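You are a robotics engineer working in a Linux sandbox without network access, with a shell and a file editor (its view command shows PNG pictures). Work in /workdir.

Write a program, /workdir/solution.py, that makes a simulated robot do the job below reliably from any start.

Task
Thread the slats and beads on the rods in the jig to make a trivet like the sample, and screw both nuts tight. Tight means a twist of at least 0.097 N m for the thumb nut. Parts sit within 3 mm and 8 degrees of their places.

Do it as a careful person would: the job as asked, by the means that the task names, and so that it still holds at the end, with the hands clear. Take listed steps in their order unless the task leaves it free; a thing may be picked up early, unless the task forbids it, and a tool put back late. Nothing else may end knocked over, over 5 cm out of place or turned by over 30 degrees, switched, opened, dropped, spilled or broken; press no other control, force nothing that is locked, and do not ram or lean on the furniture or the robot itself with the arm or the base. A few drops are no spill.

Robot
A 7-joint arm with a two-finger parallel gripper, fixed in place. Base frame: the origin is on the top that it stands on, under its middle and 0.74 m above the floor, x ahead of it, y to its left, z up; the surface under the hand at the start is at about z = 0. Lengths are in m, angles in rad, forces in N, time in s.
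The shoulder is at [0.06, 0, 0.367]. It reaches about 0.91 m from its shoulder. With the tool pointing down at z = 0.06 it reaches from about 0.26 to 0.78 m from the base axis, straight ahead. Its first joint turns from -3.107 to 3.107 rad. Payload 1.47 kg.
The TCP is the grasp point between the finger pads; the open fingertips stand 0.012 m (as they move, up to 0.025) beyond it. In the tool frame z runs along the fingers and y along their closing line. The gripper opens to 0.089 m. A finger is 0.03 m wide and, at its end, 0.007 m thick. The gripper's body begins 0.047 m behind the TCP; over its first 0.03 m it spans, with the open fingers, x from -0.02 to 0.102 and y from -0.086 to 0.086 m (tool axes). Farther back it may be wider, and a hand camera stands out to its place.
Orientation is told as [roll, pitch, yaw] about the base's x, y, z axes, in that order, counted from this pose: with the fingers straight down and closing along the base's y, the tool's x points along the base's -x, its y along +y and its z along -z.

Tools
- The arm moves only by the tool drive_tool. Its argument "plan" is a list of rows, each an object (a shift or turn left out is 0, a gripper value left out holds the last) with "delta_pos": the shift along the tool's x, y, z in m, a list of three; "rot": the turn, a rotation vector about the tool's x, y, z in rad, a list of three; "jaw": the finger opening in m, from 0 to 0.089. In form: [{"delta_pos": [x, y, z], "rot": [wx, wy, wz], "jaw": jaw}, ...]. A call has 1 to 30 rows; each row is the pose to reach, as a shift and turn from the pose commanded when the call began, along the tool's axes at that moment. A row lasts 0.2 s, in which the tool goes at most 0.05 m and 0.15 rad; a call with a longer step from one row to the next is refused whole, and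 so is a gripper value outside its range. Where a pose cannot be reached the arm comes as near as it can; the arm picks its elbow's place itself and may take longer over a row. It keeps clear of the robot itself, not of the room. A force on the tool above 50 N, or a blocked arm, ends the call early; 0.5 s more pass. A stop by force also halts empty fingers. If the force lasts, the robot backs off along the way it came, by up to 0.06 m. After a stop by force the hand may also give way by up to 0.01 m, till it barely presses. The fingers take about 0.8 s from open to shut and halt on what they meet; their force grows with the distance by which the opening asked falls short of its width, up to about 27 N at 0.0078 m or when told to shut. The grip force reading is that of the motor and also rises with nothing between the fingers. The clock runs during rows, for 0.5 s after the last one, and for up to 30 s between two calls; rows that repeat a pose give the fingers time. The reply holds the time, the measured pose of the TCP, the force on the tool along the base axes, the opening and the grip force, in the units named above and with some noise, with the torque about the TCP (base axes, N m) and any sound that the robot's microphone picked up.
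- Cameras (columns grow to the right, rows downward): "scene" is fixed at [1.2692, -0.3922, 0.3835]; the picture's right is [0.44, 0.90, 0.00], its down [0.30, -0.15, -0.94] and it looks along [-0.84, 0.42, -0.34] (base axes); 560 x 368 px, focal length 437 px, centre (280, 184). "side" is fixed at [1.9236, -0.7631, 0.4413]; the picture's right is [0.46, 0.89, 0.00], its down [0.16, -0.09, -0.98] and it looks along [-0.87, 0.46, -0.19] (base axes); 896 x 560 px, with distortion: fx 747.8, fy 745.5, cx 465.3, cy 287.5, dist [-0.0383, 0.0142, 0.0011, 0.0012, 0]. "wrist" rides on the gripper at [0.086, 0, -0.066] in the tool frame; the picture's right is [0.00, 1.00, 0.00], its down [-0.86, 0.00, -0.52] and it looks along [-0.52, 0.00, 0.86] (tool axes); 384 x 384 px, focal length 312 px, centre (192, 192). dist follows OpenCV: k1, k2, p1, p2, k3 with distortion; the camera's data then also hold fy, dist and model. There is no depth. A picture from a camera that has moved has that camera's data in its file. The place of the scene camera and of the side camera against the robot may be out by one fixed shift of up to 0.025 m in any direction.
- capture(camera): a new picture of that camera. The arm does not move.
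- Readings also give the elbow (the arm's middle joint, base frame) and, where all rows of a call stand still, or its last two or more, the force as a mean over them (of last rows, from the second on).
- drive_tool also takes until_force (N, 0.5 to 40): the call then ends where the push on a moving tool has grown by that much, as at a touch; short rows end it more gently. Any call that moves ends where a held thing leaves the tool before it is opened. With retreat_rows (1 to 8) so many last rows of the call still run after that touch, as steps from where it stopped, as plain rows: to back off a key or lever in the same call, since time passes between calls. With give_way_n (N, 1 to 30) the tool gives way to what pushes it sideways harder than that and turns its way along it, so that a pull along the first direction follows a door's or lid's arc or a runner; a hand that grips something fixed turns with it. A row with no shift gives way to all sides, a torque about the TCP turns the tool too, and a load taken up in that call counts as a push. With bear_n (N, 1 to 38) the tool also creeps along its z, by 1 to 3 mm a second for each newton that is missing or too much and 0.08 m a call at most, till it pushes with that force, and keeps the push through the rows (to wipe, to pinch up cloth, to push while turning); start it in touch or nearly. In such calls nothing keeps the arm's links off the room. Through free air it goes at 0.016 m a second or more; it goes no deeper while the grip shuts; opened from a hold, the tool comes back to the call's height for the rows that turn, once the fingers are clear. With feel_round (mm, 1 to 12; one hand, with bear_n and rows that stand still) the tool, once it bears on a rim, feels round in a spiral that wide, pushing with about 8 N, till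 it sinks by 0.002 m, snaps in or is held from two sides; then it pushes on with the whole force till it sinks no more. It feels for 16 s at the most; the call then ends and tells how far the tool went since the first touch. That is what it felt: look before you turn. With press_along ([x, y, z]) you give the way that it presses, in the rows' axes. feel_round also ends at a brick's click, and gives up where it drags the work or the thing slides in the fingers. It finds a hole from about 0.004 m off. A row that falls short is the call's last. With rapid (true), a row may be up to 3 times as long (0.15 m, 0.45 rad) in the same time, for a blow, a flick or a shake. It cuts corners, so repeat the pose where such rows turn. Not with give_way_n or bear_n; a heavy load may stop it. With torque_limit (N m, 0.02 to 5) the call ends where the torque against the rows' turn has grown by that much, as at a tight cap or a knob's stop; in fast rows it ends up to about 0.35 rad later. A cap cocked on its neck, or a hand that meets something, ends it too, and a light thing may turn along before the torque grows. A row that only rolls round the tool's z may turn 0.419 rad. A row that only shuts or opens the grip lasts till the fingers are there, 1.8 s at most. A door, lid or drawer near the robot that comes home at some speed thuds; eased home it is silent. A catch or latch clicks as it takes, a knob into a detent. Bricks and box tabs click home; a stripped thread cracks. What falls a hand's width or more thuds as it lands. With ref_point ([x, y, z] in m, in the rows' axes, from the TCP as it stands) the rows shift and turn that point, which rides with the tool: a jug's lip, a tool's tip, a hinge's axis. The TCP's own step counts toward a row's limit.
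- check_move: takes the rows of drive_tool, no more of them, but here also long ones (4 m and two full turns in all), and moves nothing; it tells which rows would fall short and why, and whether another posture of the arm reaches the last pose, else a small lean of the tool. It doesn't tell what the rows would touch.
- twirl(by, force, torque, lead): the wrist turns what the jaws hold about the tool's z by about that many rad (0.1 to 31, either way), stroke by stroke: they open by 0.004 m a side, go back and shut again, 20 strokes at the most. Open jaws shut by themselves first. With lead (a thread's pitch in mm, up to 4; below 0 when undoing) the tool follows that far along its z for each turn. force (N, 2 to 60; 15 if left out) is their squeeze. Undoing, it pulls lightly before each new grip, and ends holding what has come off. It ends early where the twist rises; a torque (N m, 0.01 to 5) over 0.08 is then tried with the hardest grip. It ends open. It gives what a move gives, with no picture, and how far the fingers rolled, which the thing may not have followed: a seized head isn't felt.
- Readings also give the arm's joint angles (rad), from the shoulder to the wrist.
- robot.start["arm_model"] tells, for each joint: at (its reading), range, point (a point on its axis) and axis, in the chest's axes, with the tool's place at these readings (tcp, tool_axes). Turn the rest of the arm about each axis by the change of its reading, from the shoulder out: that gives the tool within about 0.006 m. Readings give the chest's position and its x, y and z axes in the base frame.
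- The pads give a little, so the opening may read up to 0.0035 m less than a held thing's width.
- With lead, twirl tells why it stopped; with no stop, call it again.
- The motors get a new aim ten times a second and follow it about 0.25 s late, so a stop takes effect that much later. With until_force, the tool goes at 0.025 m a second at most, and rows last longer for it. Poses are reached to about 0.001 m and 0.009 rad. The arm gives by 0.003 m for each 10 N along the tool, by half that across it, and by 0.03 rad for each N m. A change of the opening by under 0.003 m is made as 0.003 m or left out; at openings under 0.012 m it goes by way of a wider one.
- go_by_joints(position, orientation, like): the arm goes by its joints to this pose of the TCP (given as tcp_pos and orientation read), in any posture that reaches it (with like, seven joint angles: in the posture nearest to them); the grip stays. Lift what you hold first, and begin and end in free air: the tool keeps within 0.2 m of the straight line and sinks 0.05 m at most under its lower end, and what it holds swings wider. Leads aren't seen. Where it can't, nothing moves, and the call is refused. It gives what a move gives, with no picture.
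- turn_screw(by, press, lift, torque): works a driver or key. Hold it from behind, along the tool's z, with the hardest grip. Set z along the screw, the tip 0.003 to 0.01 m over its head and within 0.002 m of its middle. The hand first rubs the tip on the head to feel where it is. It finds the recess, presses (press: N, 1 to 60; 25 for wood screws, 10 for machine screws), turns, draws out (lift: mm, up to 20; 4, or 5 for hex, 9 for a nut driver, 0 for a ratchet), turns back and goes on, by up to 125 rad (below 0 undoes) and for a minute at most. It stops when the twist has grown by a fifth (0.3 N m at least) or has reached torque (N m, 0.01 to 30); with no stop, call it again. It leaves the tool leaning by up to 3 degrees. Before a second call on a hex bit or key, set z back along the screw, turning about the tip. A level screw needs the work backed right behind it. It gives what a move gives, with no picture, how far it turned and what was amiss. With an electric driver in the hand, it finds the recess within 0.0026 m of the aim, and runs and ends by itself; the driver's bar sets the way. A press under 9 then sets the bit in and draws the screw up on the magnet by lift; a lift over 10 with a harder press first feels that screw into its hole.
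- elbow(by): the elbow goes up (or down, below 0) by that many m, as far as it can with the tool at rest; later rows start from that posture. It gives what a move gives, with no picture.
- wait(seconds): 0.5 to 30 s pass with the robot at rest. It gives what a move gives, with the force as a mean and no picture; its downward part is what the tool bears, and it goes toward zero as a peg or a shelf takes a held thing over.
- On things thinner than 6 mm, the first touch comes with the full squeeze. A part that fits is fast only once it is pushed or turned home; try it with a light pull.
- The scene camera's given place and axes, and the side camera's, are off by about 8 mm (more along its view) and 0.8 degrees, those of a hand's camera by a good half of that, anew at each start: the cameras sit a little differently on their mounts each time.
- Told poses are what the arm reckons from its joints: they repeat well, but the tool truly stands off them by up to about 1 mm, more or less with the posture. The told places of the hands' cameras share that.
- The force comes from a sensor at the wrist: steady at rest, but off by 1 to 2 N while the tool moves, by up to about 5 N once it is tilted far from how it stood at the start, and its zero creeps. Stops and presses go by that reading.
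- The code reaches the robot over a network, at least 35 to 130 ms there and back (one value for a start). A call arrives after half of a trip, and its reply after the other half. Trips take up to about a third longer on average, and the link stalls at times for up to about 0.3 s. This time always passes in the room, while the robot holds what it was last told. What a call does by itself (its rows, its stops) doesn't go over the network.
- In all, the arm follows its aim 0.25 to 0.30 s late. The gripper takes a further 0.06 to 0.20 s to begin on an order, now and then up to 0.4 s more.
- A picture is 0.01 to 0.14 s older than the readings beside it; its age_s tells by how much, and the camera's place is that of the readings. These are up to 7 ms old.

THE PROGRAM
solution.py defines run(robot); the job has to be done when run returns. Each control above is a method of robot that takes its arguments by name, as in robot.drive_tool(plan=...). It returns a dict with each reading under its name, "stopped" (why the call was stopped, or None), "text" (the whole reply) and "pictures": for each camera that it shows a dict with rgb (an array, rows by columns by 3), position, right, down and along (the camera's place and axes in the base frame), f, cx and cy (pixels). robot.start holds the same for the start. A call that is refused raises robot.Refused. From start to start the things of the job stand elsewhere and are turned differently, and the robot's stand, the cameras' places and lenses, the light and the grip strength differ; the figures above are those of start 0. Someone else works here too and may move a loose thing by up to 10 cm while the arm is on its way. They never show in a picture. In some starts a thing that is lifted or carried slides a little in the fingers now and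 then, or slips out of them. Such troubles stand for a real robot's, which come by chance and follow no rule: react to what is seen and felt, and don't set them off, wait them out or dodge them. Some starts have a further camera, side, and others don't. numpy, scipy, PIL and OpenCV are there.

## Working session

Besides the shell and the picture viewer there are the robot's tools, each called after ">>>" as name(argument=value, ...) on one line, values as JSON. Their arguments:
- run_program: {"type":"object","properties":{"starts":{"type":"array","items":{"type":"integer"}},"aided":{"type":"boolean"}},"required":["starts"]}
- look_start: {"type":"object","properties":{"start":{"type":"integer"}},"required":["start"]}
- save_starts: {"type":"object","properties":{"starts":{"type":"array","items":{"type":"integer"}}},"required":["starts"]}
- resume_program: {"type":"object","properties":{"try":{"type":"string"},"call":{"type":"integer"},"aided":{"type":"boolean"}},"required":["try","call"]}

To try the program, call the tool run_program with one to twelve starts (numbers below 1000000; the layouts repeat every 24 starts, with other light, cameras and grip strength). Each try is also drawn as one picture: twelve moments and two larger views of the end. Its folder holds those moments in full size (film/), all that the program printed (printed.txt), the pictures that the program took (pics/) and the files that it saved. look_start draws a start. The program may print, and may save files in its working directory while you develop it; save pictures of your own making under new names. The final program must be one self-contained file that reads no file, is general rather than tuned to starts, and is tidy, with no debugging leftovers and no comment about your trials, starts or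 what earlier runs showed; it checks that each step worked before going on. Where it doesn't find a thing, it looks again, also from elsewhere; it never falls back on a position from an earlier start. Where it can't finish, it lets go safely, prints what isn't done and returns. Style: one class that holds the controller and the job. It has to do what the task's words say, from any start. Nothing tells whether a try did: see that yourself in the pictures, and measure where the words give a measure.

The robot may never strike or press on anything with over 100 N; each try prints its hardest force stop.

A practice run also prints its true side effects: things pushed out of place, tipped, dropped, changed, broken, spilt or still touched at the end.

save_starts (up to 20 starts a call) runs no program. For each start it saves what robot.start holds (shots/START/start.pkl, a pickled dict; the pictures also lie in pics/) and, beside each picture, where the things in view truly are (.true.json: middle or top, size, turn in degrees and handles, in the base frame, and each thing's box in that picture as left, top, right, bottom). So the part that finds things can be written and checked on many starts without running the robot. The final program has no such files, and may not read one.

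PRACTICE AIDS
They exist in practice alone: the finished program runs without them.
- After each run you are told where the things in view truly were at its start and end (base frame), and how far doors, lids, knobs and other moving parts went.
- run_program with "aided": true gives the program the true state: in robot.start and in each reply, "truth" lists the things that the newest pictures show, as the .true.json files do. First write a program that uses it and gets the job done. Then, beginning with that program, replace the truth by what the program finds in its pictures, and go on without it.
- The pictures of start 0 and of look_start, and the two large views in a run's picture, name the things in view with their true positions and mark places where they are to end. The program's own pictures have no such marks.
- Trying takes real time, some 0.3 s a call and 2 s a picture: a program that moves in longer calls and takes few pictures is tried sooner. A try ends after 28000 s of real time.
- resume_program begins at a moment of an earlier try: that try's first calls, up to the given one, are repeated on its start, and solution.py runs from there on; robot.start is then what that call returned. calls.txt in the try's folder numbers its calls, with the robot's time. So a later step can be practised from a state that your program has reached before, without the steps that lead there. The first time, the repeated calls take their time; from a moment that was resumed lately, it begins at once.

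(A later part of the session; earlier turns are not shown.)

```bash
cd /workdir && ls && ls src dev runs && wc -l src/* && cat runs/013_start1/notes.txt | head -150
```

```text
__pycache__
dev
pics
runs
shots
solution.py
src
start0
view
dev:
base.py
caps.py
col.py
dbg.py
e1.py
e2.py
e3.py
e4.py
maps.py
mk.sh
mont.py
ortho.py
rec.py
replay.py
t1.py
t10.py
t11.py
t2.py
t3.py
t4.py
t5.py
t6.py
t7.py
t8.py
t9.py
truth.py
vis.py
vis2.py

runs:
003_start0
004_start0
005_start0
006_start10
006_start18
006_start2
006_start21
006_start7
007_start0
007_start12
008_start18
008_start9
009_start1
010_start1
011_start1
012_start1
013_start1

src:
a_head.py
b_motion.py
c_vision.py
d_survey.py
e_plan.py
f_handle.py
g_build.py
  125 src/a_head.py
  127 src/b_motion.py
  293 src/c_vision.py
  271 src/d_survey.py
  122 src/e_plan.py
   95 src/f_handle.py
  119 src/g_build.py
 1152 total
    REFUSED go_by_joints it found no way there; nothing moved
    #5 swing True drive_tool [ 269.41 -215.22  380.  ] [-0.36 -0.96 -0.34  2.67 -0.35  1.12  0.27] None
#47 measure_jig([13], [6]) -> None mount [ 5.3 -1.6 -7.5  2.4 -6.6 -1.3] rods [431.3 -71.7   0. ] [527.3 -72.5   0. ] 
#47 take_stock([17]) -> None 
      pale[ 619.3 -166.5    7.5] t0 m0.74 h0.88 v7
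      pale[602.2  63.    7.5] t0 m0.80 h0.88 v7
      pale[ 759.6 -262.5   19.5] t90 m0.70 h0.33 v5
      dark[772.  103.9   3.6] t7 m0.68 h0.56 v5
      dark[827.1  12.    3.4] t6 m0.64 h0.63 v4
      nut[490.9 -26.9   8.6] t0 m0.72 h0.00 v8
      nut[ 505.1 -168.3    8.6] t0 m0.90 h0.00 v8
      bead[389.3  -5.7   6.3] t0 m0.87 h0.78 v13
      bead[ 347.9 -113.7    6.3] t0 m0.87 h0.93 v13
      bead[392.8  65.9   6.3] t0 m0.92 h0.80 v11
      bead[336.1  71.7   6.3] t0 m0.91 h0.82 v11
      bead[ 439.6 -187.7    6.3] t0 m0.92 h0.58 v9
      bead[ 387.9 -199.3    6.3] t0 m0.90 h0.66 v8
      bead[501.   97.    6.3] t0 m0.95 h0.64 v7
      bead[300.  -21.8  18.3] t0 m0.93 h0.77 v7
      bead[ 303.  -258.8    6.3] t0 m0.92 h0.76 v6
      bead[ 181.6 -282.9    6.3] t0 m0.91 h0.70 v4 
   #47 grip_for(bead[389.3  -5.7   6.3] t0 m0.87 h0.78 v13) -> pose[389.  -6.  28.] tilt 0 gap 28 cost 0.7 room 6.8 sq True  
  #52 inspect(bead[390.2  -5.9   6.3] t0 m0.88 h0.99 v13) -> pose[390.  -6.  28.] tilt 0 gap 28 cost 0.7 room 6.8 sq True  
 #55 pick(bead[390.2  -5.9   6.3] t0 m0.88 h0.99 v13) -> True gap 13.9 held bead[ 0.4  0.  21.7] t0 m0.88 h0.99 v13 
   #59 check_held() -> True bead[ 0.7 -0.6 21.7] t0 m0.97 h0.99 v13 
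  #62 start_on_rods([431.3 -71.7   0. ], 0.0050) -> True  
 #65 thread([431.3 -71.7   0. ], 0.0265) -> True  
  #68 on_stack(bead, [431.3 -71.7   0. ], 0.0265) -> bead[431.5 -71.4  32.8] t0 m0.95 h-1.00 v0  
 #68 seated(bead, [431.3 -71.7   0. ], 0.0265) -> True  
#68 add(bead, [0]) -> None  
   #68 grip_for(bead[ 439.6 -187.7    6.3] t0 m0.92 h0.58 v9) -> pose[ 440. -188.   28.] tilt 0 gap 28 cost 0.0 room 20.0 sq True  
  #73 inspect(bead[ 440.1 -187.4    6.3] t0 m0.80 h0.86 v9) -> pose[ 440. -187.   28.] tilt 0 gap 28 cost 0.0 room 20.0 sq True  
 #76 pick(bead[ 440.1 -187.4    6.3] t0 m0.80 h0.86 v9) -> True gap 13.3 held bead[ 0.  0. 22.] t0 m0.80 h0.86 v9 
   #80 check_held() -> True bead[ 0.5 -0.6 22. ] t0 m0.97 h0.86 v9 
  #83 start_on_rods([527.3 -72.5   0. ], 0.0050) -> True  
 #86 thread([527.3 -72.5   0. ], 0.0265) -> True  
  #89 on_stack(bead, [527.3 -72.5   0. ], 0.0265) -> bead[527.1 -72.1  33.1] t0 m0.95 h-1.00 v0  
 #89 seated(bead, [527.3 -72.5   0. ], 0.0265) -> True  
#89 add(bead, [1]) -> None  
   #89 grip_for(pale[ 619.3 -166.5    7.5] t0 m0.74 h0.88 v7) -> pose[ 619. -166.   28.] tilt 0 gap 30 cost 0.5 room 20.0 sq True  
  #93 inspect(pale[ 620.7 -166.5    7.5] t0 m0.91 h1.13 v7) -> pose[ 621. -167.   28.] tilt 0 gap 30 cost 0.5 room 20.0 sq True  
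 #96 pick(pale[ 620.7 -166.5    7.5] t0 m0.91 h1.13 v7) -> True gap 16.1 held pale[-0.4  0.  20.9] t0 m0.91 h1.13 v7 
   #100 check_held() -> True pale[-0.7 -0.7 21.7] t0 m0.64 h1.13 v7 
  #103 start_on_rods([479.3 -72.1   0. ], 0.0050) -> True  
 #106 thread([479.3 -72.1   0. ], 0.0391) -> True  
  #109 on_stack(pale, [479.3 -72.1   0. ], 0.0391) -> pale[480.2 -72.1  46. ] t1 m0.94 h-1.00 v0  
 #109 seated(pale, [479.3 -72.1   0. ], 0.0391) -> True  
#109 add(pale, [0, 1]) -> None  
   #109 grip_for(bead[ 347.9 -113.7    6.3] t0 m0.87 h0.93 v13) -> pose[ 348. -114.   28.] tilt 0 gap 28 cost 0.0 room 7.7 sq True  
  #114 inspect(bead[ 348.3 -113.1    6.3] t0 m0.88 h1.08 v13) -> pose[ 348. -113.   28.] tilt 0 gap 28 cost 0.0 room 7.7 sq True  
 #117 pick(bead[ 348.3 -113.1    6.3] t0 m0.88 h1.08 v13) -> True gap 14.3 held bead[-0.4  0.  22.1] t0 m0.88 h1.08 v13 
   #121 check_held() -> True bead[-0.3 -0.6 22.1] t0 m0.95 h1.08 v13 
  #127 start_on_rods([431.3 -71.7   0. ], 0.0050) -> True  
 #130 thread([431.3 -71.7   0. ], 0.0541) -> True  
  #133 on_stack(bead, [431.3 -71.7   0. ], 0.0541) -> bead[432.  -71.5  60.2] t0 m0.95 h-1.00 v0  
 #133 seated(bead, [431.3 -71.7   0. ], 0.0541) -> True  
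#133 add(bead, [0]) -> None  
   #133 grip_for(bead[ 387.9 -199.3    6.3] t0 m0.90 h0.66 v8) -> pose[ 388. -199.   28.] tilt 0 gap 28 cost 0.0 room 20.0 sq True  
  #137 inspect(bead[ 388.7 -199.1    6.3] t0 m0.81 h0.82 v8) -> pose[ 389. -199.   28.] tilt 0 gap 28 cost 0.0 room 20.0 sq True  
 #140 pick(bead[ 388.7 -199.1    6.3] t0 m0.81 h0.82 v8) -> True gap 13.9 held bead[-0.2  0.  22.2] t0 m0.81 h0.82 v8 
   #144 check_held() -> True bead[-0.3 -0.6 22.2] t0 m0.97 h0.82 v8 
  #147 start_on_rods([527.3 -72.5   0. ], 0.0050) -> True  
 #150 thread([527.3 -72.5   0. ], 0.0541) -> True  
  #153 on_stack(bead, [527.3 -72.5   0. ], 0.0541) -> bead[527.9 -71.8  60.7] t0 m0.94 h-1.00 v0  
 #153 seated(bead, [527.3 -72.5   0. ], 0.0541) -> True  
#153 add(bead, [1]) -> None  
   #153 grip_for(dark[772.  103.9   3.6] t7 m0.68 h0.56 v5) -> pose[757. 107.  29.] tilt 5 gap 30 cost 5.9 room 20.0 sq False  
   #157 grip_for(dark[773.  104.7   2.8] t4 m0.82 h1.64 v5) -> pose[758. 110.  28.] tilt 3 gap 30 cost 5.9 room 20.0 sq False  
   #159 grip_for(dark[772.9 104.7   2. ] t5 m0.77 h0.66 v5) -> pose[736. 115.  29.] tilt 5 gap 30 cost 6.6 room 20.0 sq False  
  #163 inspect(dark[772.5 104.7   1.7] t5 m0.82 h1.10 v5) -> pose[736. 116.  29.] tilt 5 gap 30 cost 6.6 room 20.0 sq False  
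 #166 pick(dark[772.5 104.7   1.7] t5 m0.82 h1.10 v5) -> True gap 16.1 held dark[40.3  0.  24. ] t1 m0.82 h1.10 v5 
    #170 drive stopped at [502.8 165.5  30.7] aim [502.46 165.46  27.52] F [ 0.4 -0.3  0.2] stopped in row 9: the force on the tool changed by as much as was asked; the commanded pos
 #171 put_down() -> None  
   #171 grip_for(dark[540.3 180.1   6.6] t0 m0.82 h1.10 v0) -> pose[540. 180.  28.] tilt 0 gap 30 cost 0.0 room 20.0 sq True  
  #175 inspect(dark[540.2 180.5   8.1] t1 m0.79 h1.20 v0) -> pose[540. 181.  29.] tilt 0 gap 30 cost 0.0 room 20.0 sq True  
 #178 pick(dark[540.2 180.5   8.1] t1 m0.79 h1.20 v0) -> True gap 16.1 held dark[-0.3  0.  21. ] t0 m0.79 h1.20 v0 
   #182 check_held() -> True dark[-1.  -0.8 22.8] t0 m0.65 h1.20 v0 
  #187 start_on_rods([479.3 -72.1   0. ], 0.0050) -> True  
 #190 thread([479.3 -72.1   0. ], 0.0667) -> True  
  #193 on_stack(dark, [479.3 -72.1   0. ], 0.0667) -> dark[480.5 -71.   73.2] t0 m0.83 h-1.00 v0  
 #193 seated(dark, [479.3 -72.1   0. ], 0.0667) -> True  
#193 add(dark, [0, 1]) -> None  
   #193 grip_for(bead[392.8  65.9   6.3] t0 m0.92 h0.80 v11) -> pose[393.  66.  28.] tilt 0 gap 28 cost 0.0 room 20.0 sq True  
  #198 inspect(bead[392.6  66.    6.3] t0 m0.73 h1.05 v11) -> pose[393.  66.  28.] tilt 0 gap 28 cost 0.0 room 20.0 sq True  
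 #201 pick(bead[392.6  66.    6.3] t0 m0.73 h1.05 v11) -> True gap 14.3 held bead[ 0.2  0.  22.6] t0 m0.73 h1.05 v11 
   #205 check_held() -> True bead[ 0.  -0.6 22.6] t0 m0.97 h1.05 v11 
  #208 start_on_rods([431.3 -71.7   0. ], 0.0050) -> True  
 #211 thread([431.3 -71.7   0. ], 0.0817) -> True  
  #214 on_stack(bead, [431.3 -71.7   0. ], 0.0817) -> bead[432.1 -72.1  87.1] t0 m0.71 h-1.00 v0  
 #214 seated(bead, [431.3 -71.7   0. ], 0.0817) -> True  
#214 add(bead, [0]) -> None  
   #214 grip_for(bead[501.   97.    6.3] t0 m0.95 h0.64 v7) -> pose[501.  97.  28.] tilt 0 gap 28 cost 0.0 room 20.0 sq True  
  #218 inspect(bead[501.1  97.3   6.3] t0 m0.81 h1.14 v7) -> pose[501.  97.  28.] tilt 0 gap 28 cost 0.0 room 20.0 sq True  
 #221 pick(bead[501.1  97.3   6.3] t0 m0.81 h1.14 v7) -> True gap 14.3 held bead[ 0.1  0.  21.7] t0 m0.81 h1.14 v7 
   #225 check_held() -> True bead[-0.  -0.7 21.7] t0 m0.97 h1.14 v7 
  #228 start_on_rods([527.3 -72.5   0. ], 0.0050) -> True  
 #231 thread([527.3 -72.5   0. ], 0.0817) -> True  
  #234 on_stack(bead, [527.3 -72.5   0. ], 0.0817) -> bead[528.1 -72.2  87.8] t0 m0.93 h-1.00 v0  
 #234 seated(bead, [527.3 -72.5   0. ], 0.0817) -> True  
#234 add(bead, [1]) -> None  
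   #234 grip_for(pale[602.2  63.    7.5] t0 m0.80 h0.88 v7) -> pose[602.  63.  28.] tilt 0 gap 30 cost 0.7 room 20.0 sq True  
  #238 inspect(pale[602.2  63.    7.5] t0 m0.93 h1.59 v7) -> pose[602.  63.  29.] tilt 0 gap 30 cost 0.7 room 20.0 sq True  
 #241 pick(pale[602.2  63.    7.5] t0 m0.93 h1.59 v7) -> True gap 16.1 held pale[ 0.   0.  21.3] t0 m0.93 h1.59 v7 
   #245 check_held() -> True pale[-0.3 -0.7 22. ] t0 m0.70 h1.59 v7 
  #248 start_on_rods([479.3 -72.1   0. ], 0.0050) -> True  
 #251 thread([479.3 -72.1   0. ], 0.0943) -> True  
  #254 on_stack(pale, [479.3 -72.1   0. ], 0.0943) -> pale[480.  -72.1 101. ] t1 m0.93 h-1.00 v0  
 #254 seated(pale, [479.3 -72.1   0. ], 0.0943) -> True  
#254 add(pale, [0, 1]) -> None  
   #254 grip_for(bead[300.  -21.8  18.3] t0 m0.93 h0.77 v7) -> pose[300. -22.  43.] tilt 0 gap 28 cost 0.0 room 6.5 sq True  
  #259 inspect(bead[299.8 -21.8  18.3] t0 m0.90 h1.16 v7) -> pose[300. -22.  43.] tilt 0 gap 28 cost 0.0 room 6.5 sq True  
 #262 pick(bead[299.8 -21.8  18.3] t0 m0.90 h1.16 v7) -> True gap 13.3 held bead[-0.2  0.  25. ] t0 m0.90 h1.16 v7 
   #266 check_held() -> True bead[-1.  -0.6 25. ] t0 m0.95 h1.16 v7 
  #269 start_on_rods([431.3 -71.7   0. ], 0.0050) -> True  
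 #272 thread([431.3 -71.7   0. ], 0.1093) -> True  
  #275 on_stack(bead, [431.3 -71.7   0. ], 0.1093) -> bead[432.2 -71.6 115.1] t0 m0.94 h-1.00 v0  
 #275 seated(bead, [431.3 -71.7   0. ], 0.1093) -> True  
#275 add(bead, [0]) -> None  
   #275 grip_for(bead[336.1  71.7   6.3] t0 m0.91 h0.82 v11) -> pose[336.  72.  28.] tilt 0 gap 28 cost 0.0 room 13.6 sq True  
  #279 inspect(bead[335.9  71.8   6.3] t0 m0.76 h1.07 v11) -> pose[336.  72.  28.] tilt 0 gap 28 cost 0.0 room 13.6 sq True  
 #282 pick(bead[335.9  71.8   6.3] t0 m0.76 h1.07 v11) -> True gap 13.3 held bead[ 0.1  0.  22.2] t0 m0.76 h1.07 v11 
   #286 check_held() -> True bead[ 0.2 -0.7 22.2] t0 m0.97 h1.07 v11 
  #289 start_on_rods([527.3 -72.5   0. ], 0.0050) -> True  
 #292 thread([527.3 -72.5   0. ], 0.1093) -> True  
  #295 on_stack(bead, [527.3 -72.5   0. ], 0.1093) -> bead[528.3 -72.6 114.9] t0 m0.96 h-1.00 v0  
 #295 seated(bead, [527.3 -72.5   0. ], 0.1093) -> True  
#295 add(bead, [1]) -> None  
   #295 grip_for(dark[827.1  12.    3.4] t6 m0.64 h0.63 v4) -> pose[771.  21.  30.] tilt 3 gap 30 cost 7.3 room 12.2 sq False  
  #299 inspect(dark[827.1  12.    3.4] t6 m0.64 h0.63 v4) -> None  
 #299 pick(dark[827.1  12.    3.4] t6 m0.64 h0.63 v4) -> False gap 29.5 held None 
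    REFUSED go_by_joints it found no way there; nothing moved
    #302 swing True drive_tool [ 271.38 -212.72  380.  ] [-0.37 -0.95 -0.32  2.67 -0.34  1.11  0.26] None
 #322 take_stock([10]) -> None 
      pale[ 759.6 -262.5   10.1] t5 m0.79 h0.57 v4
      dark[849.8 105.    9. ] t8 m0.79 h0.63 v3
      nut[ 504.4 -168.2    7.5] t90 m0.68 h0.00 v4
      nut[491.2 -27.    8.6] t0 m0.66 h0.00 v4
      bead[ 303.1 -258.6    6.3] t0 m0.93 h0.50 v3
      bead[ 182.2 -282.8    6.3] t0 m0.95 h0.71 v2 
   #322 grip_for(dark[849.8 105.    9. ] t8 m0.79 h0.63 v3) -> pose[849. 102.  34.] tilt 22 gap 30 cost 6.1 room 20.0 sq False  
   #326 grip_for(dark[851.1 107.8   3.9] t13 m0.61 h0.60 v3) -> pose[796. 128.  30.] tilt 9 gap 31 cost 9.7 room 20.0 sq False  
   #330 grip_for(dark[849.9 105.9   7.5] t0 m0.64 h1.21 v3) -> pose[848. 107.  33.] tilt 28 gap 30 cost 6.7 room 20.0 sq False  
  #334 inspect(dark[850.9 105.9   2.3] t0 m0.79 h0.43 v3) -> None  
 #334 pick(dark[850.9 105.9   2.3] t0 m0.79 h0.43 v3) -> False gap 29.5 held None 
    REFUSED go_by_joints it found no way there; nothing moved
    #337 swing True drive_tool [ 271.38 -212.72  380.  ] [-0.26 -0.98 -0.39  2.67 -0.42  1.15  0.34] None
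    REFUSED go_by_joints it found no way there; nothing moved
    #367 swing True drive_tool [ 237.26 -237.93  410.  ] [-0.35 -1.01 -0.41  2.58 -0.4   1.24  0.2 ] None
 #386 take_stock([10]) -> None 
      pale[ 760.2 -263.3    7.5] t0 m0.68 h0.66 v8
```

```bash
cd /workdir && cat src/a_head.py src/b_motion.py
```

```text
"""Build a trivet: thread beads and slats on the jig's two rods and screw on the nuts.

All measuring is done with the wrist camera, whose mount is first calibrated on
the beads. Each part is measured from close by, gripped, checked in the hand and
lowered on its rod under a force guard. Parts that lie awkwardly are first set
down upright on a clear spot. Units are m, rad and N, in the base frame.
"""
from itertools import product
from types import SimpleNamespace as Record

import cv2
import numpy as np
from scipy import ndimage
from scipy.optimize import least_squares
from scipy.spatial.transform import Rotation

UP = np.array([0.0, 0.0, 1.0])
CIRCLE = np.array([[np.cos(angle), np.sin(angle), 0] for angle in np.arange(24) * np.pi / 12])

# The robot.
SHOULDER = np.array([0.06, 0.0, 0.0])
WRIST = (0.2468, 0.0761)  # the wrist's centre: behind the TCP and beside the tool's axis
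REACH = 0.6485  # from the shoulder to the wrist's centre
ZERO_ORIENTATION = np.diag([-1.0, 1.0, -1.0])
CAMERA_PLACE = np.array([0.0865, 0.0, -0.0661])
CAMERA_TILT = np.arcsin(0.517)
CAMERA_AXES = Rotation.from_euler("zy", [np.pi / 2, -CAMERA_TILT]).as_matrix()
TIP = 0.025  # nearly shut fingertips, beyond the TCP
WIDE = 0.089
HAND_BOXES = np.array([  # lower and upper corners in tool axes
    [[-0.024, -0.052, -0.075], [0.024, 0.052, -0.047]],
    [[-0.038, -0.060, -0.150], [0.038, 0.060, -0.075]],
    [[-0.055, -0.020, -0.120], [-0.030, 0.020, -0.075]],
    [[0.068, -0.015, -0.088], [0.105, 0.015, -0.052]],
    [[0.030, -0.008, -0.125], [0.080, 0.008, -0.075]],
    [[-0.045, -0.045, -0.300], [0.045, 0.045, -0.150]]])
PLATE = np.array([[-0.14, -0.13, 0.06], [0.14, 0.25, 0.10]])

# The kit. Round parts are given by their outline: (radius, height from the middle).
SLAT = np.array([0.153, 0.016, 0.015])
PROFILE = {
    "bead": [(0.0050, -0.0063), (0.0062, -0.0050), (0.0069, -0.0015), (0.0069, 0.0015),
             (0.0062, 0.0050), (0.0050, 0.0063)],
    "nut": [(0.0075, -0.0086), (0.0075, 0.0025), (0.0063, 0.0058), (0.003, 0.008), (0.001, 0.0086)]}
HEIGHT = {"bead": 0.0126, "nut": 0.0172, "pale": SLAT[2], "dark": SLAT[2]}
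WIDTH = {"bead": 0.014, "nut": 0.015, "pale": SLAT[1], "dark": SLAT[1]}
JIG = np.array([0.200, 0.070, 0.022])
FIRST_SLAT_TOP = 0.0265
ROD_OFFSET = 0.048
HOLE_RADIUS = 0.0030
ROD_RADIUS = 0.002
ROD_TOP = 0.174
SAMPLE_TOP = 0.189  # height of the sample's top slat
SAMPLE_BOXES = np.array([[[-0.091, -0.031, 0], [0.091, 0.031, 0.041]],
                         [[-0.078, -0.010, 0], [0.078, 0.010, 0.211]]])
ORDER = ("pale", "dark", "pale", "dark", "pale")  # the sample's slats, each on two beads
BOARD_TOP = 0.012  # the peg board
RAIL_TOP = 0.010  # the rack
CRUISE = 0.26  # the hand and its load travel above this height


def turn(vector):
    """Rotation matrix of a rotation vector."""
    return cv2.Rodrigues(np.asarray(vector, float))[0]


def turn_vector(matrix):
    return Rotation.from_matrix(matrix).as_rotvec()


def wrap(angle):
    return (angle + np.pi) % (2 * np.pi) - np.pi


def bearing(vector):
    return np.arctan2(vector[1], vector[0])


def norm(vector):
    return np.linalg.norm(vector, axis=-1)


def hand(heading, pitch=0.0, roll=0.0):
    """Tool axes with the camera toward heading; pitch swings the fingertips that way."""
    return (turn(heading * UP) @ turn([roll, 0, 0]) @ turn([0, -pitch, 0])
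            @ np.diag([1.0, -1.0, -1.0]))


def lattice(low, high, step):
    """Points that fill a box, its corners included."""
    axes = [np.linspace(a, b, int(np.ceil((b - a) / step)) + 1) for a, b in zip(low, high)]
    return np.stack(np.meshgrid(*axes, indexing="ij"), -1).reshape(-1, 3)


def probe(image, pixels, method=cv2.INTER_LINEAR):
    """Values of an image at a two-dimensional array of pixel places; 0 outside."""
    pixels = np.asarray(pixels, np.float32)
    return cv2.remap(np.asarray(image, np.float32), pixels[..., 0], pixels[..., 1], method)


class TrivetMaker:
    """Controller and job. A part is a record of its kind, middle c and axes R."""

    def __init__(self, robot):
        self.robot = robot
        self.arm = {key: np.array(value) for key, value in robot.start["arm_model"].items()}
        self.chest = np.array(robot.start["chest position"])
        self.read(robot.start)
        self.aim = (self.p, self.R)  # the pose last commanded
        self.exit_way = UP  # the clear way up from there
        self.mount = np.zeros(6)  # the camera's shift and turn on its mount
        self.camera_bias = None  # told camera places against told tool places
        self.table_colour = None
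        self.wood_hue = 0.58
        self.jig = None
        self.sample = None
        self.rods = []
        self.scenery = np.zeros((0, 3))
        self.free_table = np.zeros((0, 3))
        self.loose = []
        self.wanted = {"bead": 2 * len(ORDER), "nut": 2, "pale": ORDER.count("pale"),
                       "dark": ORDER.count("dark")}
        self.held = None  # the part in the fingers, in tool axes
        self.stack = [FIRST_SLAT_TOP, FIRST_SLAT_TOP]  # height reached on each rod

    # ------------------------------------------------------------------ motion

    def read(self, reply):
        self.p = np.array(reply["tcp_pos"])
        self.R = Rotation.from_euler("xyz", reply["orientation"]).as_matrix() @ ZERO_ORIENTATION
        self.joints = np.array(reply["joint angles"])
        self.gap = reply["finger_gap"]
        self.force = np.array(reply["ft_force"])
        self.reply = reply
        return reply

    def forward(self, joints):
        """Tool pose, joint axes and points on them for these joint angles."""
        R, shift, axes, points = np.eye(3), self.chest, [], []
        for axis, point, angle in zip(self.arm["axis"], self.arm["point"], joints - self.arm["at"]):
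            axes.append(R @ axis)
            points.append(R @ point + shift)
            R = R @ turn(axis * angle)
            shift = points[-1] - R @ point
        return R @ self.arm["tcp"] + shift, R @ self.arm["tool_axes"].T, np.array(axes), np.array(points)

    def within_reach(self, p, R):
        x, y, z = (SHOULDER + self.chest - p) @ R
        return np.hypot(np.hypot(x, y) - WRIST[1], z + WRIST[0]) < REACH

    def posture(self, p, R):
        """Joint angles for a pose with the elbow up, or None where it is out of reach."""
        low, high = self.arm["range"].T + [[0.03], [-0.03]]
        low[3], low[6], high[6] = 0.47, low[6] + 0.15, high[6] - 0.15
        azimuth = bearing(p - SHOULDER)
        joints = np.array([azimuth, 0.3, 0, 1.7, 0, 1.1, wrap(azimuth - bearing(R[:, 0]))])
        for _ in range(30):
            at, axes_now, axes, points = self.forward(joints)
            error = np.r_[p - at, 0.3 * cv2.Rodrigues(R @ axes_now.T)[0][:, 0]]
            if norm(error) < 3e-4:
                return joints
            jacobian = np.vstack([np.cross(axes, at - points).T, 0.3 * axes.T])
            jacobian[:, 2] = 0
            step = jacobian.T @ np.linalg.solve(jacobian @ jacobian.T + 1e-4 * np.eye(6), error)
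            joints = np.clip(joints + step * min(1, 0.4 / abs(step).max()), low, high)
        return None

    def rows(self, poses):
        p0, R0 = self.aim
        return [{"delta_pos": (R0.T @ (p - p0)).tolist(), "rot": turn_vector(R0.T @ R).tolist()}
                for p, R in poses]

    def drive(self, waypoints, jaw=None, step=0.04, **guard):
        """Go straight from waypoint to waypoint. False if the arm stopped or fell short."""
        poses, (p0, R0) = [], self.aim
        for p, R in waypoints:
            spin = turn_vector(R0.T @ R)
            count = int(max(1, np.ceil(norm(p - p0) / step), np.ceil(norm(spin) / 0.14)))
            poses += [(p0 + (p - p0) * t, R0 @ turn(spin * t))
                      for t in np.arange(1, count + 1) / count]
            p0, R0 = p, R
        if not guard:
            poses.append(poses[-1])
        for first in range(0, len(poses), 30):
            batch = poses[first:first + 30]
            plan = self.rows(batch)
            if jaw is not None:
                plan[0]["jaw"] = jaw
            reply = self.read(self.robot.drive_tool(plan=plan, **guard))
            self.aim = batch[-1]
            if (reply["stopped"] or norm(self.p - self.aim[0]) > 0.005
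                    or norm(turn_vector(self.R.T @ self.aim[1])) > 0.04):
                self.aim = (self.p, self.R)
                return False
        return True

    def go(self, p, R=None, **options):
        return self.drive([(p, self.aim[1] if R is None else R)], **options)

    def set_jaw(self, opening):
        self.read(self.robot.drive_tool(plan=[{"jaw": opening}] * 2))

    def settle(self, p, R, tolerance=0.0005, **guard):
        """Go to a pose and take out the error that the joints' friction leaves."""
        self.go(p, R, **guard)
        for _ in range(3):
            error = p - self.p
            if norm(error[:2]) < tolerance:
                break
            self.go(self.aim[0] + 0.7 * error)

    def way_out(self, p, R, exit_way):
        """The pose at cruising height that is reached from this one along exit_way."""
        points = self.corners(0.03)
        if self.held:
            points = np.vstack([points, self.surface(self.held)])
        lowest = (points @ R.T)[:, 2].min() + p[2]
        return p + exit_way * max(0, CRUISE - lowest) / exit_way[2], R

    def swing(self, p, R):
        """Go by the joints to a pose in free air, so that the elbow ends up on top."""
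        joints = self.posture(p, R)
        if joints is None:
            return False
        orientation = Rotation.from_matrix(R @ ZERO_ORIENTATION.T).as_euler("xyz")
        try:
            reply = self.read(self.robot.go_by_joints(
                position=p.tolist(), orientation=orientation.tolist(), like=joints.tolist()))
        except self.robot.Refused:
            return self.go(p, R)
        arrived = not reply["stopped"] and norm(self.p - p) < 0.005
        self.aim = (p, R) if arrived else (self.p, self.R)
        return arrived

    def rise(self):
        """Leave the table the way the hand came."""
        p, R = self.way_out(*self.aim, self.exit_way)
        risen = norm(p - self.aim[0]) < 0.002 or self.go(p, R)
        if risen:
            self.exit_way = UP
        return risen

    def travel(self, p, R, exit_way=UP, jaw=None):
        """Rise, cross over at cruising height and come down against exit_way to a pose."""
        over = self.way_out(p, R, exit_way)
        if not (self.rise() and self.swing(*over)):
            return False
        if jaw is not None and abs(jaw - self.gap) > 0.002:
            self.set_jaw(jaw)
        self.exit_way = exit_way
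        return norm(p - over[0]) < 0.002 or self.go(p, R)
```

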